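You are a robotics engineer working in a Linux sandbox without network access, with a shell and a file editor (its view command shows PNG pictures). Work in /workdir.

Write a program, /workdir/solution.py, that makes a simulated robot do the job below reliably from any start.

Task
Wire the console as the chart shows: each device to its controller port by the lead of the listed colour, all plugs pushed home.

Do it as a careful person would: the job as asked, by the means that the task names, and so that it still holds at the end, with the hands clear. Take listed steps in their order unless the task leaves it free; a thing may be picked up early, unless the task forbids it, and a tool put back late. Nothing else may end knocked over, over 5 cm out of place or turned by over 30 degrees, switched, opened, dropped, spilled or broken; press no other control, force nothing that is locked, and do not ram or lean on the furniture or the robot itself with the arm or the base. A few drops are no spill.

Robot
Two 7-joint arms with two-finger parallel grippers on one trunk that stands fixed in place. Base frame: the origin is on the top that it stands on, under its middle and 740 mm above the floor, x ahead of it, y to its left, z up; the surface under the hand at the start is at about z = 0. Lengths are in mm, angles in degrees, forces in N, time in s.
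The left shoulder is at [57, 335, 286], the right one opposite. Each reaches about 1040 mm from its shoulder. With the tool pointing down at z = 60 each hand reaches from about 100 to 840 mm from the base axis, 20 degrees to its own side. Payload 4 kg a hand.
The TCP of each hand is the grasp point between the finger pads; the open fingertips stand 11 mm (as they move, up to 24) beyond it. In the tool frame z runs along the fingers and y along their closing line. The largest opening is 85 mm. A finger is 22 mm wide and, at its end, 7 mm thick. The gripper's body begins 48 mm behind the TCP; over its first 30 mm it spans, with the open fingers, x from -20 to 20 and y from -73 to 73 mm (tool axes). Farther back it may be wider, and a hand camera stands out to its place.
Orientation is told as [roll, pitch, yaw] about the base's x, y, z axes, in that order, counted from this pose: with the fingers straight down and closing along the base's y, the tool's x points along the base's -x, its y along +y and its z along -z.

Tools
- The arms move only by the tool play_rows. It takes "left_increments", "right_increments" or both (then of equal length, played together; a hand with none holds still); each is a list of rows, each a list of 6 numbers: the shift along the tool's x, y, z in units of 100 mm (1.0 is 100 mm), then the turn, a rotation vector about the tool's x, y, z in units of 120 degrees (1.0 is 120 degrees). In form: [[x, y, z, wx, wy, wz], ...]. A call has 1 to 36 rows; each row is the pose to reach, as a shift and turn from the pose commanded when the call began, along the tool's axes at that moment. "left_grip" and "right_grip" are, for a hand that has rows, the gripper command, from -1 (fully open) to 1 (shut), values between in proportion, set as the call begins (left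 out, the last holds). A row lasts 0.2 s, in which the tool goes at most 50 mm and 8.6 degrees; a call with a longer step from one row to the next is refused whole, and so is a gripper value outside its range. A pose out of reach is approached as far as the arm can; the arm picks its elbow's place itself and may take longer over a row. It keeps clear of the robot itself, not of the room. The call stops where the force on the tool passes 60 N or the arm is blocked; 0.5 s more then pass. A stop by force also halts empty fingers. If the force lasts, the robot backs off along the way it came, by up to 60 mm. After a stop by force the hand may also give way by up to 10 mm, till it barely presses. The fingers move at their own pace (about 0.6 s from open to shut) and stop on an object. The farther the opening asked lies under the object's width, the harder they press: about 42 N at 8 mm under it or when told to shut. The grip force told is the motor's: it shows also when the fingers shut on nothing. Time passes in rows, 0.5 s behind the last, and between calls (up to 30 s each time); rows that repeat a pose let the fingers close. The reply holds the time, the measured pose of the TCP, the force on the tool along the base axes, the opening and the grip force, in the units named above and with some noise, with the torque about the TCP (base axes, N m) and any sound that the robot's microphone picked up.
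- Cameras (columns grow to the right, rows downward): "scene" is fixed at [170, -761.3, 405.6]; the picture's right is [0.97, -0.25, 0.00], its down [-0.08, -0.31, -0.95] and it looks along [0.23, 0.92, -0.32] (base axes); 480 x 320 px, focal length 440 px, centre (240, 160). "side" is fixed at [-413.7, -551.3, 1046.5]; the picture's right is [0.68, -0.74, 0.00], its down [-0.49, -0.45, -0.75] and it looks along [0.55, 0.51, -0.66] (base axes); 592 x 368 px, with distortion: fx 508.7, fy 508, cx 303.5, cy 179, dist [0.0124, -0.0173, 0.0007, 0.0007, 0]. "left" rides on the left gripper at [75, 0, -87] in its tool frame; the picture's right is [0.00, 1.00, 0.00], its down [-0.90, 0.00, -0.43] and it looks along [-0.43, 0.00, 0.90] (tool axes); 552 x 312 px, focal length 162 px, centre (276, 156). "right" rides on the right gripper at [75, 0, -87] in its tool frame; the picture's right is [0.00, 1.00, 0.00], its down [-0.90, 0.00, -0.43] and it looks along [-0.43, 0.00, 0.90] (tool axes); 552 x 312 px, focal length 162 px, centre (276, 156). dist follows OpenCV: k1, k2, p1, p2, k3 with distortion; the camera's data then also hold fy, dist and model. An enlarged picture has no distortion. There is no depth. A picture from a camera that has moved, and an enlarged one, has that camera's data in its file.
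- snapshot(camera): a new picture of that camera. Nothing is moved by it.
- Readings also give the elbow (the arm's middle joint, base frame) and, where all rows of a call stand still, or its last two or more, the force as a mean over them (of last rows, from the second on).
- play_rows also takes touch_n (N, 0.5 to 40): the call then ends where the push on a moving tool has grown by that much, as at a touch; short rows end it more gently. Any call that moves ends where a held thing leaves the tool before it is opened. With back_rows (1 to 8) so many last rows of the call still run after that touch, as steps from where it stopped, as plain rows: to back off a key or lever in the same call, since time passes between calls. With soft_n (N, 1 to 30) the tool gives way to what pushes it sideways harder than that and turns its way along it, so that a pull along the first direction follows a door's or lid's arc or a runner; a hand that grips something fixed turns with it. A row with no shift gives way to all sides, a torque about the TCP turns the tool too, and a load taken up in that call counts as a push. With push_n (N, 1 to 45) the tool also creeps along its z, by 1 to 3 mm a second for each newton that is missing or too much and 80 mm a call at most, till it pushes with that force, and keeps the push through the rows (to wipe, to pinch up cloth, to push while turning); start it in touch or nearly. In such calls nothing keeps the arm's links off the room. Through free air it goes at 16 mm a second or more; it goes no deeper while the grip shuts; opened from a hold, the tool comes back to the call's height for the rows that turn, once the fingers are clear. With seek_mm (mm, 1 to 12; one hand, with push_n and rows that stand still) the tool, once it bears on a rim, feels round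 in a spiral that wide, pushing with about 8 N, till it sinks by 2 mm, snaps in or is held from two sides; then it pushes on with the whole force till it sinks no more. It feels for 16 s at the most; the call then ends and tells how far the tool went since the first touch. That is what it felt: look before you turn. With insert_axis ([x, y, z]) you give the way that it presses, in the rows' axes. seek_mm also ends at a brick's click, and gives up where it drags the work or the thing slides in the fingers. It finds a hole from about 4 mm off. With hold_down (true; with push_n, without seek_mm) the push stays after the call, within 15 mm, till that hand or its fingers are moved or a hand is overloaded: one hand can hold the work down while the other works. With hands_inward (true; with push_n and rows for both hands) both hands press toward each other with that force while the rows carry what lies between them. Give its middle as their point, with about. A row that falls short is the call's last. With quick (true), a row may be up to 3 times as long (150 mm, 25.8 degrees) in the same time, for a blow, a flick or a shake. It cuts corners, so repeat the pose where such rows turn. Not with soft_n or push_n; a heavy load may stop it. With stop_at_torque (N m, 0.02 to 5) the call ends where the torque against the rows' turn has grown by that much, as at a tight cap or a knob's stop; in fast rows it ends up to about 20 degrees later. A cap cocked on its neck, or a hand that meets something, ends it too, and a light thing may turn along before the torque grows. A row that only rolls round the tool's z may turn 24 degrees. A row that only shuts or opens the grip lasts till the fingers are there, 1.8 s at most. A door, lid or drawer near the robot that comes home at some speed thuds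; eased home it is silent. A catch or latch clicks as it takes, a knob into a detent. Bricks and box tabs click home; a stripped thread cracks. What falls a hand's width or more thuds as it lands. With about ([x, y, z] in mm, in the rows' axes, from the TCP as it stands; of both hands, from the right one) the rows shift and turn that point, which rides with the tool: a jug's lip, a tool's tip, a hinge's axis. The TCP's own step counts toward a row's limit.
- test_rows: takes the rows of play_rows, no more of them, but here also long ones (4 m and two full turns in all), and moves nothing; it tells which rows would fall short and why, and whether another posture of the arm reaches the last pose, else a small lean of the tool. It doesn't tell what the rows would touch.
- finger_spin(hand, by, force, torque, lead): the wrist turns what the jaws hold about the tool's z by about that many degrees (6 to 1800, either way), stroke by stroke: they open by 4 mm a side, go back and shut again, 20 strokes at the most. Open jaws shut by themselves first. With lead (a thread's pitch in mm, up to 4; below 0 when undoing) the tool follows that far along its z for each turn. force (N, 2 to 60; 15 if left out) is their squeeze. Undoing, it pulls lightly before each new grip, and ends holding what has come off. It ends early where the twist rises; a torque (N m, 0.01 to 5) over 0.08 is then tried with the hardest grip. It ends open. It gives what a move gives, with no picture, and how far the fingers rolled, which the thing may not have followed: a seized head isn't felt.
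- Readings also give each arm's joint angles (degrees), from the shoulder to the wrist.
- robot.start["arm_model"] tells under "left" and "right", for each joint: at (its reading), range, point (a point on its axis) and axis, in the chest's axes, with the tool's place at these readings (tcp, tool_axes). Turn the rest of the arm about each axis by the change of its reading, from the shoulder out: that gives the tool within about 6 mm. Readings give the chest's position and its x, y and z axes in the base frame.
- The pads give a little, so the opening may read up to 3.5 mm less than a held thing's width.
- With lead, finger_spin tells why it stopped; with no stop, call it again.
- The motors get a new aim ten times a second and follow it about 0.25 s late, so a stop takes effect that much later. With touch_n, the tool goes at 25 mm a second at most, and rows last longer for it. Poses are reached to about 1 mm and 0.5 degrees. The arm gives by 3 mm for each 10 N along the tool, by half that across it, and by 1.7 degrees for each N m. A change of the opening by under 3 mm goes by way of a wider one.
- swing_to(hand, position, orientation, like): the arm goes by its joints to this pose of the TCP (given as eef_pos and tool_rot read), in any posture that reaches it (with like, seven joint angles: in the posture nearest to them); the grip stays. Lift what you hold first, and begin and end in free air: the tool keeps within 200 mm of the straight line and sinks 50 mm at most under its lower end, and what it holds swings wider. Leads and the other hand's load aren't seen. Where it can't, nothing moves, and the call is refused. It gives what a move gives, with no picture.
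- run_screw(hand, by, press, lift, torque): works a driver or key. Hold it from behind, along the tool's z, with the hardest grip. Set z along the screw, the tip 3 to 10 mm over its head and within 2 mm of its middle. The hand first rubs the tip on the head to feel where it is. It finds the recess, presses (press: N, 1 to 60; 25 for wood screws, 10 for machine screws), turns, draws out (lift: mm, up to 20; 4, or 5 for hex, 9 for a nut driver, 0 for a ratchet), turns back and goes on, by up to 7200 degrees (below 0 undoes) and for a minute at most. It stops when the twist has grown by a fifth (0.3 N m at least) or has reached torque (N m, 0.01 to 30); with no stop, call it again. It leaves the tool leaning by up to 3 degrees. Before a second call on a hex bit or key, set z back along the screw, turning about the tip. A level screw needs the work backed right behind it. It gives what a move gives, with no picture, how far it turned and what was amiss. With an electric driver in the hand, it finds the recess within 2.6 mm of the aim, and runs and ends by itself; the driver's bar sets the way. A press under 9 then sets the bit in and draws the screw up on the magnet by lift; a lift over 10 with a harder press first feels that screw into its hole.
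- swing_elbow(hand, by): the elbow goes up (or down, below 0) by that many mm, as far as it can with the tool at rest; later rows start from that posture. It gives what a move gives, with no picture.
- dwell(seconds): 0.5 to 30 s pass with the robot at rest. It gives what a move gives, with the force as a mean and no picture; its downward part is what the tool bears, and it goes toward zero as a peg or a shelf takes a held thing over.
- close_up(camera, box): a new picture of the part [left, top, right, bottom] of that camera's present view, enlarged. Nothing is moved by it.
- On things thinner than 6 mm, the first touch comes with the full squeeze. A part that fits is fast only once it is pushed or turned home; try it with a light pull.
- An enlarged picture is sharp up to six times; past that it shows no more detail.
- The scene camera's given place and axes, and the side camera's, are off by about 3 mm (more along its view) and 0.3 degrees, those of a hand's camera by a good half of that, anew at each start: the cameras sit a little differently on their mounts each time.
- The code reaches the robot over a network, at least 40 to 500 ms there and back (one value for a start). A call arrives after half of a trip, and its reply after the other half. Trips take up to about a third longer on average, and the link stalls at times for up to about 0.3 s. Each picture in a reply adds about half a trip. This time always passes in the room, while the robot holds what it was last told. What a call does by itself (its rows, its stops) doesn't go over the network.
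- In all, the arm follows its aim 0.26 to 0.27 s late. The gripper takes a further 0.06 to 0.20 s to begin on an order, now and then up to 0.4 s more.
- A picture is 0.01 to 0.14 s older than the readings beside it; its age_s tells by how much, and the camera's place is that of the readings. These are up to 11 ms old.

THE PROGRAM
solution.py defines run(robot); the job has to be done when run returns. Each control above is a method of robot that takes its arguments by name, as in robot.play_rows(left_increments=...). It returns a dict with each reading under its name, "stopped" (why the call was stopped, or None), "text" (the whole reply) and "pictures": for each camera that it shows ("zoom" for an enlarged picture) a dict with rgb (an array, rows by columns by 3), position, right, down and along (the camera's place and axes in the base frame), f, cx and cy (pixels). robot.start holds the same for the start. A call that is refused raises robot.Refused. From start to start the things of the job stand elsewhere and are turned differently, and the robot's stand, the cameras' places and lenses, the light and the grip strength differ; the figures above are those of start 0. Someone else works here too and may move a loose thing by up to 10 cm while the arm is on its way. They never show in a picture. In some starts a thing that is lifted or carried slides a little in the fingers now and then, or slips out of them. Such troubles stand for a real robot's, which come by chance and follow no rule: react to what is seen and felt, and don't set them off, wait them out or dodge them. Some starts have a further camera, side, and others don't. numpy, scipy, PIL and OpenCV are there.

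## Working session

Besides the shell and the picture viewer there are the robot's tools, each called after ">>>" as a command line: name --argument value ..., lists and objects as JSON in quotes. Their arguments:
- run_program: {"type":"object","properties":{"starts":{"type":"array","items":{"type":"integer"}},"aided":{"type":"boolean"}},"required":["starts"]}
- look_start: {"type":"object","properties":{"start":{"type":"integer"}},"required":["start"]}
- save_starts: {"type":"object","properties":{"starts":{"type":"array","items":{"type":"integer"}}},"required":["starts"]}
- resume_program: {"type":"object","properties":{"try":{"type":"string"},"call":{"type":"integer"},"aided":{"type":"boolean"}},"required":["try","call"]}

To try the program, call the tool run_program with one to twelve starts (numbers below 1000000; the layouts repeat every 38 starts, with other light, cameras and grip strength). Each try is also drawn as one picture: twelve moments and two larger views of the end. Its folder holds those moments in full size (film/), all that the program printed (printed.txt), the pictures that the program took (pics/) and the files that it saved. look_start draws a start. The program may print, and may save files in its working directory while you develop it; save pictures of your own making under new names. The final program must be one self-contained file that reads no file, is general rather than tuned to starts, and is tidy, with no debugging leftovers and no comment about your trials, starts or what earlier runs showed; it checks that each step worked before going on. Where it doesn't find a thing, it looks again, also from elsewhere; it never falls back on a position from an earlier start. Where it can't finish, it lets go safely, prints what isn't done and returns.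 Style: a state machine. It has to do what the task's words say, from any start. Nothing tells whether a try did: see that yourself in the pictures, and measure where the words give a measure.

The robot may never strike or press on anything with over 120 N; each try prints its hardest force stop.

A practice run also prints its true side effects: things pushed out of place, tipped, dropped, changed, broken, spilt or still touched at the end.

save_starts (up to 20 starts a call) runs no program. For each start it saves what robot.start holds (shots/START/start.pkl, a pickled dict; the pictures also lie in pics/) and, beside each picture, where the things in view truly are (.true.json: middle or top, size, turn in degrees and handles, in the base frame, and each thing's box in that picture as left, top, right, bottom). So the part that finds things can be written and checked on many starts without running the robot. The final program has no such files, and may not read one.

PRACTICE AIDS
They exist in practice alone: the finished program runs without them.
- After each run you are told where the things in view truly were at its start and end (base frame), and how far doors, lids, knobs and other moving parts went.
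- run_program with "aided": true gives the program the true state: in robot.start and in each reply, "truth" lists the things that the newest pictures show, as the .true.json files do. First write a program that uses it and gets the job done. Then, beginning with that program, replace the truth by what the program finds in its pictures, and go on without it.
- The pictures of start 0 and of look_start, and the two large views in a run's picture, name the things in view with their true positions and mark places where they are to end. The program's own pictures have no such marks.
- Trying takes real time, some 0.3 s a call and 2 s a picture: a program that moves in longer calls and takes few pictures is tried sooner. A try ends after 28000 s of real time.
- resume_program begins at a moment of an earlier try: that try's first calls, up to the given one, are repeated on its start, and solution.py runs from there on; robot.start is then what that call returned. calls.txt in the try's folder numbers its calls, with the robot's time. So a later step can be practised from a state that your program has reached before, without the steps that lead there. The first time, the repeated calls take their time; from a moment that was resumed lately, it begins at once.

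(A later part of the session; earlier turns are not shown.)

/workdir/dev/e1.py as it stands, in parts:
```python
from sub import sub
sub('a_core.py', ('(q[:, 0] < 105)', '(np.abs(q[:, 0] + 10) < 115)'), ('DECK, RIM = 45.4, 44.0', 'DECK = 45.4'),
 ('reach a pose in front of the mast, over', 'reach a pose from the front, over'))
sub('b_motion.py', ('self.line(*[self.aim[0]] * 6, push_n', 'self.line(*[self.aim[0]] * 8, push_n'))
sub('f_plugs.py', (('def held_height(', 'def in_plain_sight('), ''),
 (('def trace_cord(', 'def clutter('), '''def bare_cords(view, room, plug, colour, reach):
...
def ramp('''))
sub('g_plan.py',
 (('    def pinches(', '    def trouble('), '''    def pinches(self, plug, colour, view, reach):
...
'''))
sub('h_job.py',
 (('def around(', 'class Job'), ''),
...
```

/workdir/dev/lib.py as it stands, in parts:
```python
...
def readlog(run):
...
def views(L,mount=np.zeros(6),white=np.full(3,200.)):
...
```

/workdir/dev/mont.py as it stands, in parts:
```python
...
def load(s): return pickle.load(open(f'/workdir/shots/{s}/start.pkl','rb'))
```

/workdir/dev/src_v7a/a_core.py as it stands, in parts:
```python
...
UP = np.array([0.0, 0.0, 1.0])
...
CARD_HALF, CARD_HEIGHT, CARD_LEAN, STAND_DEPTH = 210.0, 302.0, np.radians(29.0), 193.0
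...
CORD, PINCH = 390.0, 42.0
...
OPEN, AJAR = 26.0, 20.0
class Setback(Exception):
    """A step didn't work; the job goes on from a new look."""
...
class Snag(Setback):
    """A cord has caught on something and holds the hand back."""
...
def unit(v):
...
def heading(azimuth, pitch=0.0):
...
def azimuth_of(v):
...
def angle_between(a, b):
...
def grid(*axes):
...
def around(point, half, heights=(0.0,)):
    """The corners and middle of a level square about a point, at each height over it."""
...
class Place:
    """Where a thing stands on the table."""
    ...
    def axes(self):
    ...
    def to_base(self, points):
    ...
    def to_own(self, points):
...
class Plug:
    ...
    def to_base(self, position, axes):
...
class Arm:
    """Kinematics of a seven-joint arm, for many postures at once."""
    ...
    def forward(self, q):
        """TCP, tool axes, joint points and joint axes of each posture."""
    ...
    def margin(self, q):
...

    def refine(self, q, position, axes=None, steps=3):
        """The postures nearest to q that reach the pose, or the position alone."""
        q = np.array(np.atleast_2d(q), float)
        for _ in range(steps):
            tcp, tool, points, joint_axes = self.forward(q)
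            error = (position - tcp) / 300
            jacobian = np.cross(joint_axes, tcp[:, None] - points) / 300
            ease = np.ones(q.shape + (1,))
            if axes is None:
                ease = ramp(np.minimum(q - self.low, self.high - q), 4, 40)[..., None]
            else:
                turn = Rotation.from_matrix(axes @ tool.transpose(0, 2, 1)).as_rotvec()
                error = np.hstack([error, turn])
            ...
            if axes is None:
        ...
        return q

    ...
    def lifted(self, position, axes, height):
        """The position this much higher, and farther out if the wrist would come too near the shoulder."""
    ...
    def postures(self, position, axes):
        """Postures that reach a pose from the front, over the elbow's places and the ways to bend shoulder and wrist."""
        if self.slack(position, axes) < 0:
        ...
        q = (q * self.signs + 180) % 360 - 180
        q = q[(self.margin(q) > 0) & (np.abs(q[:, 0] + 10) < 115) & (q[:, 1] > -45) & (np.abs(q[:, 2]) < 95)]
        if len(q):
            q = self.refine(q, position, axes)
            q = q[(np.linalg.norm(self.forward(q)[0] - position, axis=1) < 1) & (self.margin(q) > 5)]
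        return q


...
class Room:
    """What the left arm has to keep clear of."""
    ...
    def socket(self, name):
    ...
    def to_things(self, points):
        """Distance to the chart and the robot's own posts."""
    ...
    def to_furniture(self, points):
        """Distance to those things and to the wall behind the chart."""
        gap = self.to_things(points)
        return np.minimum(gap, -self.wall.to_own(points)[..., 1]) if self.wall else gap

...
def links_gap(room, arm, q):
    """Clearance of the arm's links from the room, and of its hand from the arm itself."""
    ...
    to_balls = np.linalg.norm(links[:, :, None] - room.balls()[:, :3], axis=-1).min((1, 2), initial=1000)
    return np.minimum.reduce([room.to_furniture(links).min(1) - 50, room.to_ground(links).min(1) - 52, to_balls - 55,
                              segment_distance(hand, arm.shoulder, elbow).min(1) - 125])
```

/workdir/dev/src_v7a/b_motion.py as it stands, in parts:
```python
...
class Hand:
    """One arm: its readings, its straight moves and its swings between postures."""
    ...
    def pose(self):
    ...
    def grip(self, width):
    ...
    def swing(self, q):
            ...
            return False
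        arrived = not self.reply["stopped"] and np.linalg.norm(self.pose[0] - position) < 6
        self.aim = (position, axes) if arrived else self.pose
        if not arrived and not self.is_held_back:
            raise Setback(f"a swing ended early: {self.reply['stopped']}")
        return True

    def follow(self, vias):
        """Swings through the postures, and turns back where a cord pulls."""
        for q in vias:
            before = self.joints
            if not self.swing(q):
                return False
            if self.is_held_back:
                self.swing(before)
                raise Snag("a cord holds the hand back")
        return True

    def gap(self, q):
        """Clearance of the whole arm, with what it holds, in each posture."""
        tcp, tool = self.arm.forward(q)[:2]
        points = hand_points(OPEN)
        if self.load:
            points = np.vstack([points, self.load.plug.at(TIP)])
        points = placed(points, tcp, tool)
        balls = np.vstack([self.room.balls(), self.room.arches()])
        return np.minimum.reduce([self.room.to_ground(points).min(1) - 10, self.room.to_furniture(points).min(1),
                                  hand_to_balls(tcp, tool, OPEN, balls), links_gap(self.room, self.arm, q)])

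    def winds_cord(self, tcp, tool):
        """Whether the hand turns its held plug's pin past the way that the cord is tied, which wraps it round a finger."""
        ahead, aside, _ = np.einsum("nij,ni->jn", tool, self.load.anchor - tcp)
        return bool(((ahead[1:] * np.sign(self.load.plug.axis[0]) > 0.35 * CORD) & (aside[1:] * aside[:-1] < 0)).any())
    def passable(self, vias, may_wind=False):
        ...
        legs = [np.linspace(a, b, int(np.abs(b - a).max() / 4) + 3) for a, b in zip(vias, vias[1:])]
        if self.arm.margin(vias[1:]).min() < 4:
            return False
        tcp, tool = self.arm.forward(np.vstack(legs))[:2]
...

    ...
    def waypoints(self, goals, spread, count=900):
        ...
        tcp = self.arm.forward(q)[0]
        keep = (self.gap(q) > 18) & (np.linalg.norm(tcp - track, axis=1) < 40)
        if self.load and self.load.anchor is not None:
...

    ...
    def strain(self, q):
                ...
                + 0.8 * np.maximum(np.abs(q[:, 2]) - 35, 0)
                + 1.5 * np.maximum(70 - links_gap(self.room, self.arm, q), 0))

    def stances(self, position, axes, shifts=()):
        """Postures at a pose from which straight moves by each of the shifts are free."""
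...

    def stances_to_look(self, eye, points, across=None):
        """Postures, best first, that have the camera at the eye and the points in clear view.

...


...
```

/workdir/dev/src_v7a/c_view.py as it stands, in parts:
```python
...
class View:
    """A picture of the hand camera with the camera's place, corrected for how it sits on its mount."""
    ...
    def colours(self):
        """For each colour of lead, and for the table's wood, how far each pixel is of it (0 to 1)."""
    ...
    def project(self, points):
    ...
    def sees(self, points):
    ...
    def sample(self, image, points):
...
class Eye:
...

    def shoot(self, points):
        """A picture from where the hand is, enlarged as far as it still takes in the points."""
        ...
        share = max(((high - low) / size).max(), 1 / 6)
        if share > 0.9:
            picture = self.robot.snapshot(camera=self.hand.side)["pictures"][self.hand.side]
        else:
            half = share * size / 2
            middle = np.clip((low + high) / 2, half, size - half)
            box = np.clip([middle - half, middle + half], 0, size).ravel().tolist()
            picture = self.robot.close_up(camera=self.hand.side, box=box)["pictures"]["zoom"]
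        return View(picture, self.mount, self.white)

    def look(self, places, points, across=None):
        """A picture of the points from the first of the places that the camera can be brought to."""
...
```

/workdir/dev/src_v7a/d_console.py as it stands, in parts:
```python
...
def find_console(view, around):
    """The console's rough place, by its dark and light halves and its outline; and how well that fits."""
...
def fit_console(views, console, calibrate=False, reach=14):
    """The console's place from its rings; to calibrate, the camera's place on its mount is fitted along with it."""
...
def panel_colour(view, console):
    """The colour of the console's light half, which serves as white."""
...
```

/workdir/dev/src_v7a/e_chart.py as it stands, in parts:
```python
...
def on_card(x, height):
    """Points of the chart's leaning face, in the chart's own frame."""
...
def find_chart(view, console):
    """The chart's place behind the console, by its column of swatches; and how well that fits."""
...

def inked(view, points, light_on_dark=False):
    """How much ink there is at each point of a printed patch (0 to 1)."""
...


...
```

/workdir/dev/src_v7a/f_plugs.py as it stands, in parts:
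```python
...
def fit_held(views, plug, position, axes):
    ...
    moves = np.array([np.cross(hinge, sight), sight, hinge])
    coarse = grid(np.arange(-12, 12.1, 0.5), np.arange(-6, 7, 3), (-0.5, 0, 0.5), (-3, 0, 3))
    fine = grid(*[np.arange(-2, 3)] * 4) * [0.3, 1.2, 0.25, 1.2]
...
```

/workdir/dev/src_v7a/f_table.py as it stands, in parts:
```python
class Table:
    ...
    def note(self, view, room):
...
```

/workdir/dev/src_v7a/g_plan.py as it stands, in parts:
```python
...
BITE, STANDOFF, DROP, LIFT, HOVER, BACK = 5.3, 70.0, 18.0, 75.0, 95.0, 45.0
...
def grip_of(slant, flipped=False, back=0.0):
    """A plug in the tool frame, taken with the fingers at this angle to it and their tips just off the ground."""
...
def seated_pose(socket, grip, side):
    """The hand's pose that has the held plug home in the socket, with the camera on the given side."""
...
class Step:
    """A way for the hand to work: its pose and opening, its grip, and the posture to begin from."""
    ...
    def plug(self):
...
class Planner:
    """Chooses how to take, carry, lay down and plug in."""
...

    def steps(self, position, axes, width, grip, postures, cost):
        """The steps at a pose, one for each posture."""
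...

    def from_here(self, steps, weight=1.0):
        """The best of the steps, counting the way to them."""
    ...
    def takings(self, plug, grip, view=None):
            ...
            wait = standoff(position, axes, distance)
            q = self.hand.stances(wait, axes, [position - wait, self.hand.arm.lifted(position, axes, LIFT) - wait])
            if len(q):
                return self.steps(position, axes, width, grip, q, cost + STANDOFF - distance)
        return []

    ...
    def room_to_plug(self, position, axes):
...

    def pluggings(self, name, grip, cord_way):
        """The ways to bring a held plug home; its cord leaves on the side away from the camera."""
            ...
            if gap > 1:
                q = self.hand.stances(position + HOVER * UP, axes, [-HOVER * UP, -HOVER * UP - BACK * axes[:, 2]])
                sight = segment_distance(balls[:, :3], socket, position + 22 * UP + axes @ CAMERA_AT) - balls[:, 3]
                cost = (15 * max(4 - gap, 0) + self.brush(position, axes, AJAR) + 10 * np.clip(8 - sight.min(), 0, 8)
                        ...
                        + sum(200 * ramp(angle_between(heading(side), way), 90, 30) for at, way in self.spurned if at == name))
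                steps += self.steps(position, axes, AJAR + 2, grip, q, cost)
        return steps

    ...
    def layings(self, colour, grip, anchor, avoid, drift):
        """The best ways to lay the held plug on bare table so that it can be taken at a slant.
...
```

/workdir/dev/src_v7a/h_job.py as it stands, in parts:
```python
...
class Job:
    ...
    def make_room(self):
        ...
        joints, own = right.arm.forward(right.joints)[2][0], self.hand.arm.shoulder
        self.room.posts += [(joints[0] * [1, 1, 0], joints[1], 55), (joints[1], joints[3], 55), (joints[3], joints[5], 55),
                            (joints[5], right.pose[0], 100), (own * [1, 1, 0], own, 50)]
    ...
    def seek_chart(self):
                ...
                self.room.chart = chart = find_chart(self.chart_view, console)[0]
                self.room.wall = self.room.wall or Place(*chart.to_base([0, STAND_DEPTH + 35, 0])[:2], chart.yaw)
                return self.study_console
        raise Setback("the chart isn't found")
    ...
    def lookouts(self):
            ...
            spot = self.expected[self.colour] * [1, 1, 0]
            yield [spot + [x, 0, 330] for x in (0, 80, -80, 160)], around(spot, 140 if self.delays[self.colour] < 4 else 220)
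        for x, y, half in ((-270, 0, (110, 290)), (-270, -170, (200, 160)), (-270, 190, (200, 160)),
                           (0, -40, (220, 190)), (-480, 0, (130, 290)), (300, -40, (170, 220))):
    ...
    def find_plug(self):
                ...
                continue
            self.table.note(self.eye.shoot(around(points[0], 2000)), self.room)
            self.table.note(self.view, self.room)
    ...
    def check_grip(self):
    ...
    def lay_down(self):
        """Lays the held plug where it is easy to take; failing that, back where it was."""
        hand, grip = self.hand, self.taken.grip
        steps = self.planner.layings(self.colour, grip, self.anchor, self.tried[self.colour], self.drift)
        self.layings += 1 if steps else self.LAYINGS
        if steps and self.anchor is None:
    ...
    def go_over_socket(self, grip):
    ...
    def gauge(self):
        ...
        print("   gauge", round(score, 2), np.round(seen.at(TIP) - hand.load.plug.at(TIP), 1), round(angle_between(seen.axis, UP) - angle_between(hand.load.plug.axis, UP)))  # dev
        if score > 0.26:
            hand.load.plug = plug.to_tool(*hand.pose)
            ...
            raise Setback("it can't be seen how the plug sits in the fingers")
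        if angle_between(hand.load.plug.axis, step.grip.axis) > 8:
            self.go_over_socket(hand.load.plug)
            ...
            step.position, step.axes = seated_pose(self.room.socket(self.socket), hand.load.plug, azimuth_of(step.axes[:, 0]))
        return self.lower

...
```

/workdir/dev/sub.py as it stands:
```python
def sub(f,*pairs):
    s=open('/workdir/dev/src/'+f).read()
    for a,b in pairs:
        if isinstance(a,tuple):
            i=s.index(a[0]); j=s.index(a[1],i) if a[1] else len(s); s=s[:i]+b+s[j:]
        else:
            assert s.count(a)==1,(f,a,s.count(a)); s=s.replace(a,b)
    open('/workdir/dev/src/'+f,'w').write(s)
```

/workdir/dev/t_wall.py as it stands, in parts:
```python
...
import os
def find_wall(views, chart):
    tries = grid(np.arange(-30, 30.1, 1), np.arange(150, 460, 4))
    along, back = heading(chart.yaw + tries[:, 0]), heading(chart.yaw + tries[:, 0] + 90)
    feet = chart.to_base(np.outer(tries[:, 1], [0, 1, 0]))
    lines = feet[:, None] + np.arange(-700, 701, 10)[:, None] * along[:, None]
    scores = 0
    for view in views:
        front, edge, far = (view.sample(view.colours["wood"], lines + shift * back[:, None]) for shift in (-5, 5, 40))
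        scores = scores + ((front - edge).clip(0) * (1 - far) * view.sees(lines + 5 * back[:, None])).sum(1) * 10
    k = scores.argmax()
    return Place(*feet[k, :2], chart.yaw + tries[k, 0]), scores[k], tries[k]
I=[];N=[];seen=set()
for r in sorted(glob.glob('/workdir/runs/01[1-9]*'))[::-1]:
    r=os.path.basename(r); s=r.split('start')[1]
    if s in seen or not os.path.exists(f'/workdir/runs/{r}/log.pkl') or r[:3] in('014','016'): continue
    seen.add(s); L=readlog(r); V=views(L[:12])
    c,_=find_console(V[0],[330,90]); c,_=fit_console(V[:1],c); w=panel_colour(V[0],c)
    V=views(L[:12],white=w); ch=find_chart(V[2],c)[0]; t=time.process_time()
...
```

```bash
cd /workdir/dev; cat > e_tmp.py <<'E'
from sub import sub
sub('a_core.py',
('''    def refine(self, q, position''','''    def is_handy(self, q):
        """Whether each posture works from the front with the elbow up, well within the joints' ranges."""
        return (self.margin(q) > 5) & (np.abs(q[:, 0] + 10) < 115) & (q[:, 1] > -45) & (np.abs(q[:, 2]) < 90)

    def refine(self, q, position'''),
('''        """Postures that reach a pose from the front, over the elbow's places''','''        """Handy postures that reach a pose, over the elbow's places'''),
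('''        q = q[(self.margin(q) > 0) & (np.abs(q[:, 0] + 10) < 115) & (q[:, 1] > -45) & (np.abs(q[:, 2]) < 95)]
''','''        q = q[self.is_handy(q)]
'''),
('''< 1) & (self.margin(q) > 5)]''','''< 1) & self.is_handy(q)]'''),
('''room.to_furniture(links).min(1) - 50,''','''room.to_furniture(links).min(1) - 60,'''),
('''        """Distance to those things and to the wall behind the chart."""
        gap = self.to_things(points)
        return np.minimum(gap, -self.wall.to_own(points)[..., 1]) if self.wall else gap''',
'''        """Distance to those things and to the wall, with room for its switches."""
        gap = self.to_things(points)
        return np.minimum(gap, -self.wall.to_own(points)[..., 1] - 20) if self.wall else gap'''))
sub('b_motion.py',
('''        if not arrived and not self.is_held_back:
            raise Setback(f"a swing ended early: {self.reply['stopped']}")
        return True
''','''        return True
'''),
('''        arrived = not self.reply["stopped"] and np.linalg.norm(self.pose[0] - position) < 6
        self.aim = (position, axes) if arrived else self.pose
''','''        self.aim = (position, axes) if np.linalg.norm(self.pose[0] - position) < 6 else self.pose
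'''),
(('    def follow(self','    def gap(self'),'''    def follow(self, vias):
        """Swings through the postures, and turns back where a cord pulls or the arm meets something."""
        for q in vias:
            before = self.joints
            if not self.swing(q):
                return False
            if re.search("leant on|was blocked", self.reply["text"]):
                self.note_obstacle(q)
                self.swing(before)
                raise Setback("the arm met something")
            if self.is_held_back:
                self.swing(before)
                raise Snag("a cord holds the hand back")
            if self.reply["stopped"]:
                raise Setback(f"a swing ended early: {self.reply['stopped']}")
        return True

    def note_obstacle(self, goal):
        """Keeps the arm in future from where its forearm and hand were heading."""
        tcp, _, joints, _ = self.arm.forward([self.joints, goal])
        here, there = np.stack([joints[:, 3:6:2].mean(1), joints[:, 5], tcp], 1)
        ahead = here + 60 * unit(there - here)
        self.room.posts += [(a, b, 10) for a, b in zip(ahead, ahead[1:])]

'''),
('''        if self.arm.margin(vias[1:]).min() < 4:
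''','''        if not self.arm.is_handy(vias[1:]).all():
'''),
('''        keep = (self.gap(q) > 18) &''','''        keep = self.arm.is_handy(q) & (self.gap(q) > 18) &'''),
('''                + 1.5 * np.maximum(70 - links_gap''','''                + 1.5 * np.maximum(70 - links_gap'''),
(('    def stances(self','    def stances_to_look'),'''    def strain_of_reaching(self, q, positions, axes):
        """The strain of straight moves from each posture to each of these positions; infinite if one isn't free."""
        strain = np.zeros(len(q))
        for position in positions:
            free = np.isfinite(strain)
            if free.any():
                there = self.arm.refine(q[free], position, axes, steps=4)
                gap, bend = links_gap(self.room, self.arm, there), there[:, 5] * np.sign(q[free, 5])
                fits = ((self.arm.margin(there) > 6) & (gap > 4) & (bend > 4) & (np.abs(there - q[free]).max(1) < 45)
                        & (np.linalg.norm(self.arm.forward(there)[0] - position, axis=1) < 1))
                strain[free] = np.maximum(strain[free], np.where(fits, 3 * (20 - np.minimum(gap, 1.3 * bend)), np.inf))
        return strain

    def stances(self, position, axes, goals):
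        """Postures at a pose from which straight moves to each of the goals are free, each with its strain."""
        q = self.arm.postures(position, axes)
        if len(q):
            q = q[links_gap(self.room, self.arm, q) > 6]
        strains = self.strain(q) + self.strain_of_reaching(q, goals, axes) if len(q) else ()
        return [(posture, strain) for posture, strain in zip(q, strains) if np.isfinite(strain)]

'''))
sub('g_plan.py',
(('    def steps(self','    def from_here'),''),
('''            q = self.hand.stances(wait, axes, [position - wait, self.hand.arm.lifted(position, axes, LIFT) - wait])
            if len(q):
                return self.steps(position, axes, width, grip, q, cost + STANDOFF - distance)
''','''            stances = self.hand.stances(wait, axes, [position, self.hand.arm.lifted(position, axes, LIFT)])
            if stances:
                return [Step(position, axes, width, grip, q, cost + strain + STANDOFF - distance) for q, strain in stances]
'''),
('''                q = self.hand.stances(position + HOVER * UP, axes, [-HOVER * UP, -HOVER * UP - BACK * axes[:, 2]])
''','''                stances = self.hand.stances(position + HOVER * UP, axes, [position, position - BACK * axes[:, 2]])
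'''),
('''                steps += self.steps(position, axes, AJAR + 2, grip, q, cost)
''','''                steps += [Step(position, axes, AJAR + 2, grip, q, cost + strain) for q, strain in stances]
'''),
('''    def pluggings(self, name''','''    def may_plug_from_here(self, position, axes):
        strain = self.hand.strain_of_reaching(self.hand.joints[None], [position, position - BACK * axes[:, 2]], axes)
        return self.room_to_plug(position, axes) > -1 and np.isfinite(strain[0])

    def pluggings(self, name'''))
sub('f_plugs.py',('(-0.5, 0, 0.5), (-3, 0, 3))','np.arange(-2.4, 2.5, 0.8), (-3, 0, 3))'))
sub('e_chart.py',('''def inked(''','''def find_wall(views, chart):
    """The wall behind the chart, by the line along which the table's wood ends."""
    tries = grid(np.arange(-20, 21), np.arange(STAND_DEPTH - 8, 400, 4))
    along, back = heading(chart.yaw + tries[:, :1]), heading(chart.yaw + tries[:, :1] + 90)
    feet = chart.to_base(np.outer(tries[:, 1], [0, 1, 0]))
    lines = feet[:, None] + np.arange(-700, 701, 10)[:, None] * along
    scores = -0.1 * np.abs(tries[:, 0]) - 0.02 * tries[:, 1]
    for view in views:
        card = view.project(chart.to_base(on_card([-CARD_HALF, CARD_HALF, CARD_HALF, -CARD_HALF], [0, 0, *[CARD_HEIGHT] * 2])))
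        wood = cv2.fillConvexPoly(view.colours["wood"].copy(), card.astype(np.int32), np.nan)
        front, behind, beyond = (view.sample(wood, lines + shift * back) for shift in (-5, 5, 40))
        scores += np.nansum((front - behind).clip(0) * (1 - beyond) * view.sees(lines + 5 * back), 1)
    print("   wall", round(scores.max()), tries[scores.argmax()], round(chart.yaw + tries[scores.argmax(), 0]))  # dev
    return Place(*feet[scores.argmax(), :2], chart.yaw + tries[scores.argmax(), 0])


def inked('''))
sub('h_job.py',
('''(joints[1], joints[3], 55), (joints[3], joints[5], 55),''','''(joints[1], joints[3], 50), (joints[3], joints[5], 50),'''),
('''                self.room.wall = self.room.wall or Place(*chart.to_base([0, STAND_DEPTH + 35, 0])[:2], chart.yaw)
''','''                self.room.wall = find_wall([view, self.eye.snapshot()], chart)
'''),
('''self.table.note(self.eye.shoot(around(points[0], 2000)), self.room)''','''self.table.note(self.eye.snapshot(), self.room)'''),
('''            yield [spot + [x, 0, 330] for x in (0, 80, -80, 160)], around(spot, 140 if self.delays[self.colour] < 4 else 220)
''','''            shifts = ((0, 0), (80, 0), (-80, 0), (0, 100), (160, 0), (100, 160), (100, 260))
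            yield [spot + [x, y, 330] for x, y in shifts], around(spot, 140 if self.delays[self.colour] < 4 else 220)
'''),
('if score > 0.26:','if score > 0.3:'),
(('''        if angle_between(hand.load.plug.axis, step.grip.axis) > 8:''','''        return self.lower'''),
'''        pose = seated_pose(self.room.socket(self.socket), hand.load.plug, azimuth_of(step.axes[:, 0]))
        if angle_between(hand.load.plug.axis, step.grip.axis) < 8 and self.planner.may_plug_from_here(*pose):
            step.position, step.axes = pose
        else:
            self.go_over_socket(hand.load.plug)
'''))
sub('c_view.py',
('''    def shoot(self, points):''','''    def snapshot(self):
        return View(self.robot.snapshot(camera=self.hand.side)["pictures"][self.hand.side], self.mount, self.white)

    def shoot(self, points):'''),
(('''        if share > 0.9:''','''    def look('''),'''        if share > 0.9:
            return self.snapshot()
        half = share * size / 2
        middle = np.clip((low + high) / 2, half, size - half)
        box = np.clip([middle - half, middle + half], 0, size).ravel().tolist()
        return View(self.robot.close_up(camera=self.hand.side, box=box)["pictures"]["zoom"], self.mount, self.white)

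'''))
E
python3 e_tmp.py && ./build.sh wrap.py; cat > t_wall2.py <<'E'
from lib import *
import os,importlib.util
spec=importlib.util.spec_from_file_location('old','/tmp/old_sol.py'); old=importlib.util.module_from_spec(spec); spec.loader.exec_module(old)
seen=set()
for r in sorted(glob.glob('/workdir/runs/01[1-9]*'))[::-1]:
    r=os.path.basename(r); s=r.split('start')[1]
    if s in seen or not os.path.exists(f'/workdir/runs/{r}/log.pkl') or r[:3] in('014','016'): continue
    seen.add(s); L=readlog(r); V=views(L[:12])
    c,_=find_console(V[0],[330,90]); c,_=fit_console(V[:1],c); w=panel_colour(V[0],c)
    V=views(L[:12],white=w); ch=find_chart(V[2],c)[0]; print(r,end=''); W=find_wall(V[1:2],ch)
    out=[]
    for M in (old,sys.modules['sol']):
        room=M.Room(); room.console=c; room.chart=ch; room.wall=W if M is not old else Place(*ch.to_base([0,228,0])[:2],ch.yaw)
        class R: start=L[0][2]
        h=M.Hand(R,'left',room); ra=M.Arm(L[0][2],'right'); o=[l[2] for l in L[:6] if 'right_joint angles' in l[2]][-1]; j=ra.forward(np.array(o['right_joint angles']))[2][0]; rr=55 if M is old else 50
        room.posts+=[(j[0]*[1,1,0],j[1],55),(j[1],j[3],rr),(j[3],j[5],rr),(j[5],np.array(o['right_eef_pos']),100),(h.arm.shoulder*[1,1,0],h.arm.shoulder,50)]
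        P=M.Planner(room,None,h); row=[]
        for pair in (('READY LAMP','OUT 3'),('BUZZER','OUT 1'),('GUARD SWITCH','IN 4'),('CUBE SENSOR','IN 1'),('START BUTTON','IN 2')):
            for a,b in (pair,pair[::-1]):
                room.standing[b]='x'; S=P.pluggings(a,M.grip_of(35),c.axes[:,0]); row.append(f"{len({tuple(np.round(x.position)) for x in S}):2}/{min([x.cost for x in S],default=0):3.0f}"); del room.standing[b]
            room.standing.update({k:'x' for k in pair})
        print('      ',*row)
E
cat src_v7a/*.py > /tmp/old_sol.py; python3 t_wall2.py
```

```text
018_start7   wall 34 [  3. 229.] -90
       10/ 14 16/ 28 11/ 63 17/  4  8/ 14 13/ 22 10/ 90 15/  4  7/ 14 13/ 80
       10/ 14 16/ 28 11/ 63 15/  4  8/ 14 13/ 22 10/ 90 15/  4  7/ 14 13/ 80
018_start16   wall 40 [  6. 233.] -90
       11/  1 17/ 14  9/ 71 14/  1 11/ 14 11/ 22 12/ 63 17/  4 11/ 14 14/ 80
       11/  1 17/ 14  9/ 71 14/  1 10/ 14 11/ 22 12/ 63 17/  4 11/ 14 14/ 80
018_start15   wall 18 [  1. 213.] -136
        8/  1  8/ 28  6/ 74 14/  1 11/  1 13/ 21  9/ 74 16/  0 11/ 14 12/ 80
        8/  1  8/ 28  6/ 74 14/  1 11/  1 13/ 21  9/ 74 16/  0 11/ 14 12/ 80
018_start14   wall 32 [  2. 257.] -90
        8/  1 16/  8  7/ 78 16/  4 10/ 45 12/ 22  9/ 63 16/  8 11/ 65 15/ 80
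        8/  1 16/  8  7/ 78 16/  4 10/ 49 12/ 22  8/ 63 16/  8 11/ 70 15/ 80
018_start13   wall 39 [  1. 213.] -90
       12/  1 17/ 19 10/ 63 18/  1 13/  1 14/ 22 14/ 74 17/  1 12/ 14 14/ 80
       12/  1 17/ 19  9/ 63 16/  1 12/  1 14/ 22 14/ 74 17/  1 12/ 14 14/ 80
018_start11   wall 21 [  0. 233.] -136
        7/  1  8/ 28  6/ 74 14/  1  8/  1 13/ 22  8/ 74 16/  0  9/ 14 12/ 80
        7/  1  8/ 28  5/ 74 14/  1  7/  1 13/ 22  8/ 74 16/  0  9/ 14 12/ 80
018_start10   wall 44 [  0. 213.] -135
        9/  1 10/ 28  8/ 74 14/  0 10/  1 14/ 14 11/ 74 17/  0 10/ 14 11/ 80
        9/  1  9/ 28  7/ 74 14/  0 10/  1 14/ 14 11/ 74 17/  0 10/ 14 11/ 80
018_start1   wall 18 [ -2. 245.] -90
       10/  8 17/ 14 10/ 71 15/  4  8/ 32 11/ 22  8/ 63 17/  8  7/ 44 14/ 80
        9/  8 17/ 14  9/ 71 15/  4  8/ 37 11/ 22  8/ 63 17/  8  7/ 44 14/ 80
017_start9   wall 37 [ -6. 237.] -90
       10/ 47 15/ 28  9/ 84 15/ 10  6/ 37 11/ 22  9/ 86 14/  4  5/ 14 11/ 80
       10/ 52 15/ 28  9/ 84 15/ 10  6/ 37 11/ 22  9/ 86 14/  4  5/ 14 11/ 80
017_start8   wall 20 [ -4. 225.] -135
        8/  1 10/ 28  6/ 74 14/  1  8/  1 13/ 21  8/ 74 16/  0  9/ 14 12/ 80
        8/  1  8/ 28  6/ 74 14/  1  8/  1 13/ 21  8/ 74 16/  0  8/ 14 12/ 80
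017_start6   wall 29 [  2. 233.] -90
       10/ 23 19/ 28 13/ 63 18/  4 10/ 46 13/ 22  9/104 15/  8  8/ 39 12/ 80
       10/ 27 19/ 28 13/ 63 18/  4 10/ 46 13/ 22  9/104 15/  8  8/ 39 12/ 80
017_start5   wall 19 [  4. 245.] -90
       11/ 14 17/ 22  9/ 63 19/  4  8/ 46 14/ 22  9/ 79 16/  8  9/ 48 13/ 80
       11/ 14 17/ 22  8/ 63 19/  4  8/ 50 14/ 22  9/ 79 16/  8  9/ 48 13/ 80
017_start3   wall 29 [ -2. 217.] -90
        9/ 60 13/ 28 10/ 86 14/ 10  8/ 30 11/ 22  8/ 86 13/  4  7/ 14 10/ 80
        9/ 60 13/ 28 10/ 86 14/ 10  8/ 30 11/ 22  8/ 86 13/  4  7/ 14 10/ 80
017_start22   wall 19 [  1. 209.] -90
       13/ 59 16/ 22 13/ 63 18/ 11  9/ 60 12/ 22 10/ 86 14/ 36  8/ 73 14/ 80
       13/ 59 15/ 22 12/ 63 18/ 11  9/ 60 12/ 22 10/ 86 14/ 36  8/ 73 14/ 80
015_start4   wall 8 [  0. 241.] -90
        9/ 14 19/ 28 11/ 63 17/  1  8/ 13 13/ 22  8/ 95 16/  1  7/ 14 12/ 80
        9/ 14 19/ 28 11/ 63 17/  1  7/ 13 13/ 22  8/100 16/  1  7/ 14 12/ 80
015_start2   wall 29 [  0. 245.] -89
       11/ 14 17/ 28 12/ 86 16/  4  7/ 14 12/ 22 10/100 15/  1  6/ 14 11/ 80
       11/ 14 17/ 28 12/ 86 16/  4  7/ 14 12/ 22 10/100 15/  1  6/ 14 11/ 80
015_start12   wall 41 [  0. 209.] -135
        6/ 14  7/ 28  4/113 11/  1  9/  1 13/ 21  9/ 74 16/  0 10/ 14 10/ 80
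        6/ 14  7/ 28  4/113 11/  1  9/  1 13/ 21  9/ 74 15/  0 10/ 14 10/ 80
015_start0   wall 43 [  0. 241.] -90
       11/  1 16/ 14  9/ 71 15/  1  8/ 14 11/ 22 13/ 63 18/  4  8/ 14 15/ 80
       11/  1 16/ 14  9/ 71 14/  1  8/ 14 11/ 22 13/ 63 18/  4  8/ 14 15/ 80
```

```bash
cd /workdir/dev; cat > e_tmp.py <<'E'
from sub import sub
sub('h_job.py',
('''        hand, grip = self.hand, self.taken.grip
        steps = self.planner.layings(''','''        hand, grip = self.hand, self.taken.grip
        self.check_grip()
        steps = self.planner.layings('''))
E
python3 e_tmp.py && ./build.sh wrap.py; cat > s3.sh <<'E'
#!/bin/bash
# s3.sh RUN starts… : the notable events of each try
R=$1; shift
for s in "$@"; do f=/workdir/runs/${R}_start$s/printed.txt; echo "== $s  $(grep -m1 '   wall' $f)  detours $(grep -c 'detour 0.6' $f)/$(grep -c 'detour 1.6' $f) layings $(grep -c '   laying' $f) refused $(grep -c REFUSED $f) leant $(grep -c 'leant on' $f) thuds $(grep -c thud $f)"
awk '/^   \[[0-9]+\]/{n=$1} /Setback|pinched|Unplug|anew|Not done|wired|choked|skipped|MISSED|Traceback|CORD|False  $|POP|LATE/{print n, substr($0,1,110)} /heights/{gsub(/np.float64|[(),]|\.0/,""); print}' $f | uniq -f1 -c; done
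E
chmod +x s3.sh
```

```text
(no output)
```

>>> run_program --starts '[16,17,18,19,20,21,23,24]'

```text
start 16: the program ran to its end; ended at 1104 s after 571 calls; force stops 0; side effects: none; picture: runs/019_start16/film.png
truly, at the start (base frame, mm): green lead middle [404.0, 291.0, 2.0]; green plug middle [384.0, 172.0, 7.0], turned -29.0 degrees; green plug middle [418.0, 174.0, 7.0], turned -2.0 degrees; yellow lead middle [209.0, 294.0, 2.0]; yellow plug middle [180.0, 178.0, 7.0], turned -19.0 degrees; yellow plug middle [215.0, 175.0, 7.0], turned -19.0 degrees; blue lead middle [438.0, 325.0, 3.0]; blue plug middle [479.0, 216.0, 6.0], turned -151.0 degrees; blue plug middle [512.0, 228.0, 6.0], turned -149.0 degrees; white lead middle [335.0, 294.0, 2.0]; white plug middle [318.0, 177.0, 7.0], turned -64.0 degrees; white plug middle [352.0, 177.0, 7.0], turned -5.0 degrees; red lead middle [264.0, 289.0, 2.0]; red plug middle [246.0, 171.0, 7.0], turned -156.0 degrees; red plug middle [281.0, 170.0, 7.0], turned -4.0 degrees; door lever middle [722.0, 711.0, 281.0], turned to -0.0 degrees (shut 0.0, open 40.0)
truly, at the end (base frame, mm): green lead middle [255.0, 14.0, 96.0]; green plug middle [263.0, 43.0, 58.0], turned -19.0 degrees; green plug middle [346.0, 56.0, 58.0], turned -59.0 degrees; yellow lead middle [242.0, -44.0, 80.0]; yellow plug middle [335.0, -5.0, 58.0], turned 109.0 degrees; yellow plug middle [250.0, -30.0, 58.0], turned 57.0 degrees; blue lead middle [233.0, -12.0, 96.0]; blue plug middle [325.0, -66.0, 58.0], turned 127.0 degrees; blue plug middle [269.0, 79.0, 58.0], turned -143.0 degrees; white lead middle [279.0, -204.0, 65.0]; white plug middle [314.0, -127.0, 58.0], turned -95.0 degrees; white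 plug middle [229.0, -147.0, 58.0], turned -29.0 degrees; red lead middle [222.0, -151.0, 87.0]; red plug middle [242.0, -75.0, 58.0], turned 76.0 degrees; red plug middle [303.0, -188.0, 58.0], turned -97.0 degrees; wiring console middle [285.0, -59.0, 32.0], turned -100.0 degrees
truly, parts that move: door lever turns from 0 (shut) to 40 (open) degrees: -0 at the start, -0 to -0 on the way, -0 at the end
                                                                                                                                                                                                                                                                                                                                                                                                                                                                                                                                                                                                                                                                                                                                                                                                                                                                                                                                                                                                                                                                                                                                                                                                                                                                                                                                                                                                                                                                                                                                                                                                                                                                                                                                                                                                                                                                                                                                                                                                                                                                    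                                                                                                                                                                                                                                                                                                                                                                                                                                                                                                                    real 1492 s

start 17: the program ran to its end; ended at 1014 s after 532 calls; force stops 0; side effects: none; picture: runs/019_start17/film.png
truly, at the start (base frame, mm): green lead middle [398.0, 360.0, 4.0]; green plug middle [387.0, 241.0, 7.0], turned -4.0 degrees; green plug middle [421.0, 243.0, 6.0], turned 8.0 degrees; yellow lead middle [196.0, 336.0, 3.0]; yellow plug middle [169.0, 220.0, 6.0], turned -7.0 degrees; yellow plug middle [198.0, 218.0, 6.0], turned -3.0 degrees; blue lead middle [456.0, 318.0, 2.0]; blue plug middle [483.0, 201.0, 7.0], turned -158.0 degrees; blue plug middle [514.0, 214.0, 7.0], turned 15.0 degrees; white lead middle [351.0, 358.0, 3.0]; white plug middle [320.0, 239.0, 6.0], turned -9.0 degrees; white plug middle [354.0, 244.0, 7.0], turned -4.0 degrees; red lead middle [232.0, 321.0, 3.0]; red plug middle [242.0, 203.0, 6.0], turned -169.0 degrees; red plug middle [276.0, 209.0, 6.0], turned -167.0 degrees; wiring chart middle [562.0, -64.0, 133.0], turned -84.0 degrees
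truly, at the end (base frame, mm): green lead middle [258.0, 97.0, 80.0]; green plug middle [244.0, 76.0, 58.0], turned 131.0 degrees; green plug middle [320.0, 113.0, 58.0], turned 80.0 degrees; yellow lead middle [280.0, 60.0, 65.0]; yellow plug middle [254.0, 2.0, 58.0], turned 42.0 degrees; yellow plug middle [328.0, 52.0, 58.0], turned -56.0 degrees; blue lead middle [267.0, 31.0, 75.0]; blue plug middle [336.0, -9.0, 58.0], turned -168.0 degrees; blue plug middle [240.0, 113.0, 58.0], turned 66.0 degrees; white lead middle [271.0, -104.0, 78.0]; white plug middle [345.0, -71.0, 58.0], turned -33.0 degrees; white plug middle [270.0, -116.0, 58.0], turned 49.0 degrees; red lead middle [257.0, -131.0, 91.0]; red plug middle [260.0, -42.0, 58.0], turned -118.0 degrees; red plug middle [353.0, -132.0, 58.0], turned -109.0 degrees; wiring console middle [297.0, -15.0, 32.0], turned -82.0 degrees
truly, parts that move: door lever turns from 0 (shut) to 40 (open) degrees: -0 at the start, -0 to -0 on the way, -0 at the end
                                                                                                                                                                                                                                                                                                                                                                                                                                                                                                                                                                                                                                                                                                                                                                                                                                                                                                                                                                                                                                                                                                                                                                                                                                                                                                                                                                                                                 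                                                                                                                                                                                                                                                                                                                                                                                                                                                                                                                                                                                                                                                                                                                                                                                                                                                                                                                                                                                                                                                                                                                                                                       real 1447 s

start 18: the program ran to its end; ended at 1064 s after 560 calls; force stops 0; side effects: none; picture: runs/019_start18/film.png
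truly, at the start (base frame, mm): green lead middle [417.0, 544.0, 3.0]; green plug middle [392.0, 428.0, 6.0], turned -4.0 degrees; green plug middle [424.0, 426.0, 6.0], turned -3.0 degrees; yellow lead middle [102.0, 548.0, 2.0]; yellow plug middle [108.0, 429.0, 7.0], turned -13.0 degrees; yellow plug middle [142.0, 435.0, 7.0], turned -14.0 degrees; blue lead middle [459.0, 544.0, 3.0]; blue plug middle [491.0, 424.0, 6.0], turned -165.0 degrees; blue plug middle [520.0, 448.0, 6.0], turned -161.0 degrees; white lead middle [351.0, 570.0, 2.0]; white plug middle [318.0, 455.0, 7.0], turned -144.0 degrees; white plug middle [353.0, 451.0, 7.0], turned -12.0 degrees; red lead middle [183.0, 505.0, 2.0]; red plug middle [238.0, 398.0, 7.0], turned 4.0 degrees; red plug middle [266.0, 419.0, 7.0], turned 33.0 degrees; wiring chart middle [575.0, 111.0, 133.0], turned -88.0 degrees
truly, at the end (base frame, mm): green lead middle [282.0, 317.0, 85.0]; green plug middle [327.0, 302.0, 58.0], turned -177.0 degrees; green plug middle [248.0, 271.0, 58.0], turned -77.0 degrees; yellow lead middle [234.0, 188.0, 70.0]; yellow plug middle [251.0, 197.0, 58.0], turned 9.0 degrees; yellow plug middle [329.0, 240.0, 58.0], turned -173.0 degrees; blue lead middle [262.0, 211.0, 82.0]; blue plug middle [331.0, 178.0, 58.0], turned -175.0 degrees; blue plug middle [246.0, 308.0, 58.0], turned -146.0 degrees; white lead middle [322.0, 108.0, 67.0]; white plug middle [255.0, 78.0, 58.0], turned 53.0 degrees; white plug middle [334.0, 116.0, 58.0], turned 37.0 degrees; red lead middle [244.0, 67.0, 79.0]; red plug middle [252.0, 152.0, 58.0], turned -156.0 degrees; red plug middle [336.0, 54.0, 58.0], turned -178.0 degrees; wiring console middle [291.0, 176.0, 32.0], turned -88.0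 degrees
                                                                                                                                                                                                                                                                                                                                                                                                                                                                                                                                                                                                                                                                                                                                                                                                                                                                                                                                                                                                                                                                                                                                                                                                                                                                                                                                                                                                                                                                                                                                                                                                                                                                                                                                                                                                                                                                                                                                                                                                                                                                                                                                                                                                                                                                                                                                                                                                                                                                                       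                                                                                                 real 1444 s

start 19: the program ran to its end; ended at 834 s after 451 calls; force stops 0; side effects: none; picture: runs/019_start19/film.png
truly, at the start (base frame, mm): green lead middle [461.0, 523.0, 2.0]; green plug middle [434.0, 407.0, 7.0], turned -141.0 degrees; green plug middle [469.0, 404.0, 7.0], turned -9.0 degrees; yellow lead middle [195.0, 536.0, 2.0]; yellow plug middle [146.0, 427.0, 7.0], turned -24.0 degrees; yellow plug middle [180.0, 418.0, 7.0], turned -50.0 degrees; blue lead middle [566.0, 572.0, 2.0]; blue plug middle [545.0, 454.0, 7.0], turned -178.0 degrees; blue plug middle [580.0, 453.0, 7.0], turned -9.0 degrees; white lead middle [388.0, 536.0, 2.0]; white plug middle [365.0, 419.0, 7.0], turned -139.0 degrees; white plug middle [399.0, 417.0, 7.0], turned -7.0 degrees; red lead middle [288.0, 521.0, 2.0]; red plug middle [239.0, 413.0, 7.0], turned -172.0 degrees; red plug middle [272.0, 403.0, 7.0], turned -19.0 degrees; wiring console middle [379.0, 164.0, 32.0], turned -89.0 degrees
truly, at the end (base frame, mm): green lead middle [375.0, 251.0, 91.0]; green plug middle [418.0, 288.0, 58.0], turned -133.0 degrees; green plug middle [338.0, 259.0, 58.0], turned 161.0 degrees; yellow lead middle [387.0, 172.0, 79.0]; yellow plug middle [419.0, 226.0, 58.0], turned 132.0 degrees; yellow plug middle [339.0, 185.0, 58.0], turned -151.0 degrees; blue lead middle [422.0, 274.0, 78.0]; blue plug middle [337.0, 297.0, 58.0], turned 117.0 degrees; blue plug middle [420.0, 164.0, 58.0], turned 131.0 degrees; white lead middle [400.0, 28.0, 60.0]; white plug middle [421.0, 102.0, 58.0], turned 141.0 degrees; white plug middle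 [341.0, 67.0, 58.0], turned -134.0 degrees; red lead middle [342.0, 44.0, 72.0]; red plug middle [421.0, 40.0, 58.0], turned -78.0 degrees; red plug middle [340.0, 140.0, 58.0], turned 16.0 degrees; wiring console middle [380.0, 164.0, 32.0], turned -89.0 degrees
                                                                                                                                                                                                                                                                                                                                                                                                                                                                                                                                                                                                                                                                                                                                                                                                                                                                                                                                                                                                                                                                                                                                                                                                                                                                                                                                                                                                                                                                                                                                                                                                                                                                                                                                                                                                                                                                                                                                                                                                                                                                                                                                                                                                                       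                                                                                                                                                                                                                                                                                                                                                                 real 1167 s

start 20: the program ran to its end; ended at 1231 s after 572 calls; force stops 0; side effects: none; picture: runs/019_start20/film.png
truly, at the start (base frame, mm): green lead middle [407.0, 277.0, 2.0]; green plug middle [390.0, 159.0, 7.0], turned -136.0 degrees; green plug middle [424.0, 159.0, 7.0], turned -5.0 degrees; yellow lead middle [151.0, 275.0, 2.0]; yellow plug middle [110.0, 163.0, 7.0], turned -20.0 degrees; yellow plug middle [144.0, 156.0, 7.0], turned -46.0 degrees; blue lead middle [491.0, 313.0, 2.0]; blue plug middle [483.0, 194.0, 7.0], turned -172.0 degrees; blue plug middle [517.0, 196.0, 7.0], turned -3.0 degrees; white lead middle [320.0, 272.0, 2.0]; white plug middle [317.0, 152.0, 7.0], turned -129.0 degrees; white plug middle [352.0, 157.0, 7.0], turned 2.0 degrees; red lead middle [225.0, 267.0, 2.0]; red plug middle [198.0, 151.0, 7.0], turned -161.0 degrees; red plug middle [232.0, 148.0, 7.0], turned -8.0 degrees; door lever middle [722.0, 712.0, 281.0], turned to -0.0 degrees (shut 0.0, open 40.0)
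truly, at the end (base frame, mm): green lead middle [309.0, -1.0, 81.0]; green plug middle [310.0, 46.0, 58.0], turned 21.0 degrees; green plug middle [238.0, 2.0, 58.0], turned -141.0 degrees; yellow lead middle [352.0, -72.0, 71.0]; yellow plug middle [323.0, -15.0, 58.0], turned 7.0 degrees; yellow plug middle [253.0, -70.0, 58.0], turned -98.0 degrees; blue lead middle [324.0, 23.0, 76.0]; blue plug middle [230.0, 39.0, 58.0], turned 125.0 degrees; blue plug middle [336.0, -75.0, 58.0], turned 132.0 degrees; white lead middle [335.0, -218.0, 60.0]; white plug middle [278.0, -186.0, 58.0], turned 89.0 degrees; white plug middle [349.0, -136.0, 59.0], turned -72.0 degrees; red lead middle [251.0, -182.0, 84.0]; red plug middle [263.0, -114.0, 58.0], turned -97.0 degrees; red plug middle [363.0, -196.0, 60.0], turned 118.0 degrees; wiring console middle [297.0, -84.0, 32.0], turned -78.0 degrees
truly, parts that move: door lever turns from 0 (shut) to 40 (open) degrees: -0 at the start, -0 to -0 on the way, -0 at the end
                                                                                                                                                                                                                                                                                                                                                                                                                                                                                                                                                                                                                                                                                                                                                                                                                                                                                                                                                                                                                                                                                                                                                                                                                                                                                                                                                                                                               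                                                                                                                                                                                                                                                                                                                                                                                                                                                                                                                                                                                                                                                                                                                                                                                                                                                                                                                                                                                                                                                                                                                                                                         real 1531 s

start 21: the program ran to its end; ended at 840 s after 423 calls; force stops 0; side effects: none; picture: runs/019_start21/film.png
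truly, at the start (base frame, mm): green lead middle [572.0, 208.0, 2.0]; green plug middle [475.0, 139.0, 7.0], turned 178.0 degrees; green plug middle [499.0, 114.0, 7.0], turned -51.0 degrees; yellow lead middle [390.0, 413.0, 2.0]; yellow plug middle [331.0, 310.0, 7.0], turned -30.0 degrees; yellow plug middle [364.0, 297.0, 7.0], turned -55.0 degrees; blue lead middle [641.0, 174.0, 2.0]; blue plug middle [565.0, 83.0, 7.0], turned 152.0 degrees; blue plug middle [594.0, 64.0, 7.0], turned -38.0 degrees; white lead middle [516.0, 254.0, 2.0]; white plug middle [420.0, 183.0, 7.0], turned -109.0 degrees; white plug middle [445.0, 158.0, 7.0], turned -50.0 degrees; red lead middle [477.0, 310.0, 2.0]; red plug middle [380.0, 242.0, 7.0], turned 156.0 degrees; red plug middle [404.0, 217.0, 7.0], turned -48.0 degrees; wiring chart middle [394.0, -195.0, 133.0], turned -131.0 degrees
truly, at the end (base frame, mm): green lead middle [282.0, 113.0, 107.0]; green plug middle [309.0, 129.0, 58.0], turned 114.0 degrees; green plug middle [382.0, 86.0, 58.0], turned -104.0 degrees; yellow lead middle [292.0, 94.0, 70.0]; yellow plug middle [334.0, 46.0, 58.0], turned 60.0 degrees; yellow plug middle [253.0, 82.0, 58.0], turned -155.0 degrees; blue lead middle [274.0, 76.0, 72.0]; blue plug middle [337.0, 153.0, 58.0], turned 118.0 degrees; blue plug middle [287.0, 6.0, 58.0], turned 0.0 degrees; white lead middle [152.0, -61.0, 58.0]; white plug middle [239.0, -34.0, 58.0], turned 127.0 degrees; white plug middle [161.0, 5.0, 58.0], turned -152.0 degrees; red lead middle [142.0, 0.0, 90.0]; red plug middle [218.0, 53.0, 58.0], turned 175.0 degrees; red plug middle [192.0, -74.0, 58.0], turned -128.0 degrees; wiring console middle [261.0, 37.0, 32.0], turned -140.0 degrees
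                                                                                                                                                                                                                                                                                                                                                                                                                                                                                                                                                                                                                                                                                                                                                                                                                                                                                                                                                                                                                                                                                                                                                                                                                                                                                                                                                                                                                                                                                                                                                                                                                                                                                                                                                                                                                                                                                                                                                                                                                                                                                                                                                                                                                                                                                                                                                                                                                                                                                                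                                                                                        real 1167 s

start 23: the program ran to its end; ended at 1198 s after 506 calls; force stops 0; side effects: none; picture: runs/019_start23/film.png
truly, at the start (base frame, mm): green lead middle [444.0, 376.0, 2.0]; green plug middle [435.0, 257.0, 7.0], turned -132.0 degrees; green plug middle [470.0, 260.0, 7.0], turned 0.0 degrees; yellow lead middle [249.0, 310.0, 2.0]; yellow plug middle [187.0, 207.0, 7.0], turned -82.0 degrees; yellow plug middle [220.0, 196.0, 7.0], turned -75.0 degrees; blue lead middle [582.0, 381.0, 2.0]; blue plug middle [535.0, 271.0, 7.0], turned 169.0 degrees; blue plug middle [568.0, 262.0, 7.0], turned -22.0 degrees; white lead middle [380.0, 357.0, 2.0]; white plug middle [364.0, 239.0, 7.0], turned -10.0 degrees; white plug middle [399.0, 240.0, 7.0], turned -2.0 degrees; red lead middle [330.0, 377.0, 2.0]; red plug middle [297.0, 266.0, 7.0], turned 171.0 degrees; red plug middle [327.0, 256.0, 7.0], turned -15.0 degrees; wiring chart middle [601.0, -40.0, 133.0], turned -95.0 degrees
truly, at the end (base frame, mm): green lead middle [346.0, 22.0, 76.0]; green plug middle [313.0, 52.0, 58.0], turned -34.0 degrees; green plug middle [397.0, 64.0, 58.0], turned 68.0 degrees; yellow lead middle [304.0, 25.0, 69.0]; yellow plug middle [385.0, 3.0, 58.0], turned 62.0 degrees; yellow plug middle [299.0, -21.0, 58.0], turned -156.0 degrees; blue lead middle [399.0, 43.0, 73.0]; blue plug middle [320.0, 88.0, 58.0], turned 113.0 degrees; blue plug middle [374.0, -58.0, 58.0], turned 117.0 degrees; white lead middle [346.0, -201.0, 70.0]; white plug middle [362.0, -119.0, 58.0], turned -80.0 degrees; white plug middle [277.0, -138.0, 58.0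], turned -54.0 degrees; red lead middle [272.0, -151.0, 77.0]; red plug middle [351.0, -180.0, 58.0], turned -83.0 degrees; red plug middle [291.0, -65.0, 58.0], turned 48.0 degrees; wiring console middle [334.0, -51.0, 32.0], turned -101.0 degrees
truly, parts that move: door lever turns from 0 (shut) to 40 (open) degrees: -0 at the start, -0 to -0 on the way, -0 at the end
                                                                                                                                                                                                                                                                                                                                                                                                                                                                                                                                                                                                                                                                                                                                                                                                                                                                                                                                                                                                                                                                                                                                                                                                                                                                                                                                                                                                                                                                                                                                                                                                                                                                                                                                                                                                                                                                                                                                                                                                                                                                                                     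                                                                                                                                                                                                                                                                                                                                                                                                                                                                                   real 1476 s

start 24: the program ran to its end; ended at 929 s after 472 calls; force stops 0; side effects: none; picture: runs/019_start24/film.png
truly, at the start (base frame, mm): green lead middle [565.0, 204.0, 2.0]; green plug middle [470.0, 134.0, 7.0], turned -109.0 degrees; green plug middle [494.0, 109.0, 7.0], turned -50.0 degrees; yellow lead middle [407.0, 361.0, 3.0]; yellow plug middle [293.0, 329.0, 6.0], turned 113.0 degrees; yellow plug middle [306.0, 296.0, 6.0], turned 113.0 degrees; blue lead middle [620.0, 137.0, 2.0]; blue plug middle [521.0, 70.0, 7.0], turned 136.0 degrees; blue plug middle [544.0, 45.0, 7.0], turned -54.0 degrees; white lead middle [512.0, 270.0, 2.0]; white plug middle [426.0, 188.0, 7.0], turned -174.0 degrees; white plug middle [453.0, 167.0, 7.0], turned -43.0 degrees; red lead middle [441.0, 351.0, 5.0]; red plug middle [382.0, 254.0, 6.0], turned 159.0 degrees; red plug middle [409.0, 231.0, 6.0], turned 158.0 degrees; wiring chart middle [407.0, -186.0, 133.0], turned -134.0 degrees
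truly, at the end (base frame, mm): green lead middle [370.0, 152.0, 75.0]; green plug middle [297.0, 142.0, 58.0], turned 124.0 degrees; green plug middle [375.0, 110.0, 58.0], turned -16.0 degrees; yellow lead middle [288.0, 11.0, 72.0]; yellow plug middle [334.0, 63.0, 58.0], turned -106.0 degrees; yellow plug middle [248.0, 86.0, 58.0], turned 123.0 degrees; blue lead middle [359.0, 87.0, 71.0]; blue plug middle [321.0, 170.0, 58.0], turned 74.0 degrees; blue plug middle [293.0, 16.0, 58.0], turned 2.0 degrees; white lead middle [174.0, -70.0, 54.0]; white plug middle [170.0, -3.0, 58.0], turned -141.0 degrees; white plug middle [253.0, -30.0, 58.0], turned -2.0 degrees; red lead middle [158.0, -27.0, 73.0]; red plug middle [212.0, -77.0, 58.0], turned -112.0 degrees; red plug middle [218.0, 52.0, 58.0], turned -14.0 degrees; wiring console middle [263.0, 43.0, 32.0], turned -131.0 degrees
                                                                                                                                                                                                                                                                                                                                                                                                                                                                                                                                                                                                                                                                                                                                                                                                                                                                                                                                                                                                                                                                                                                                                                                                                                                                                                                                                                                                                                                                                                                                                     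                                                                                                                                                                                                                                                                                                                                                                                                                                                                                                                                                                                                                                                                                                                                                                                                                                                                                                                                                                                                                                   real 1223 s
```

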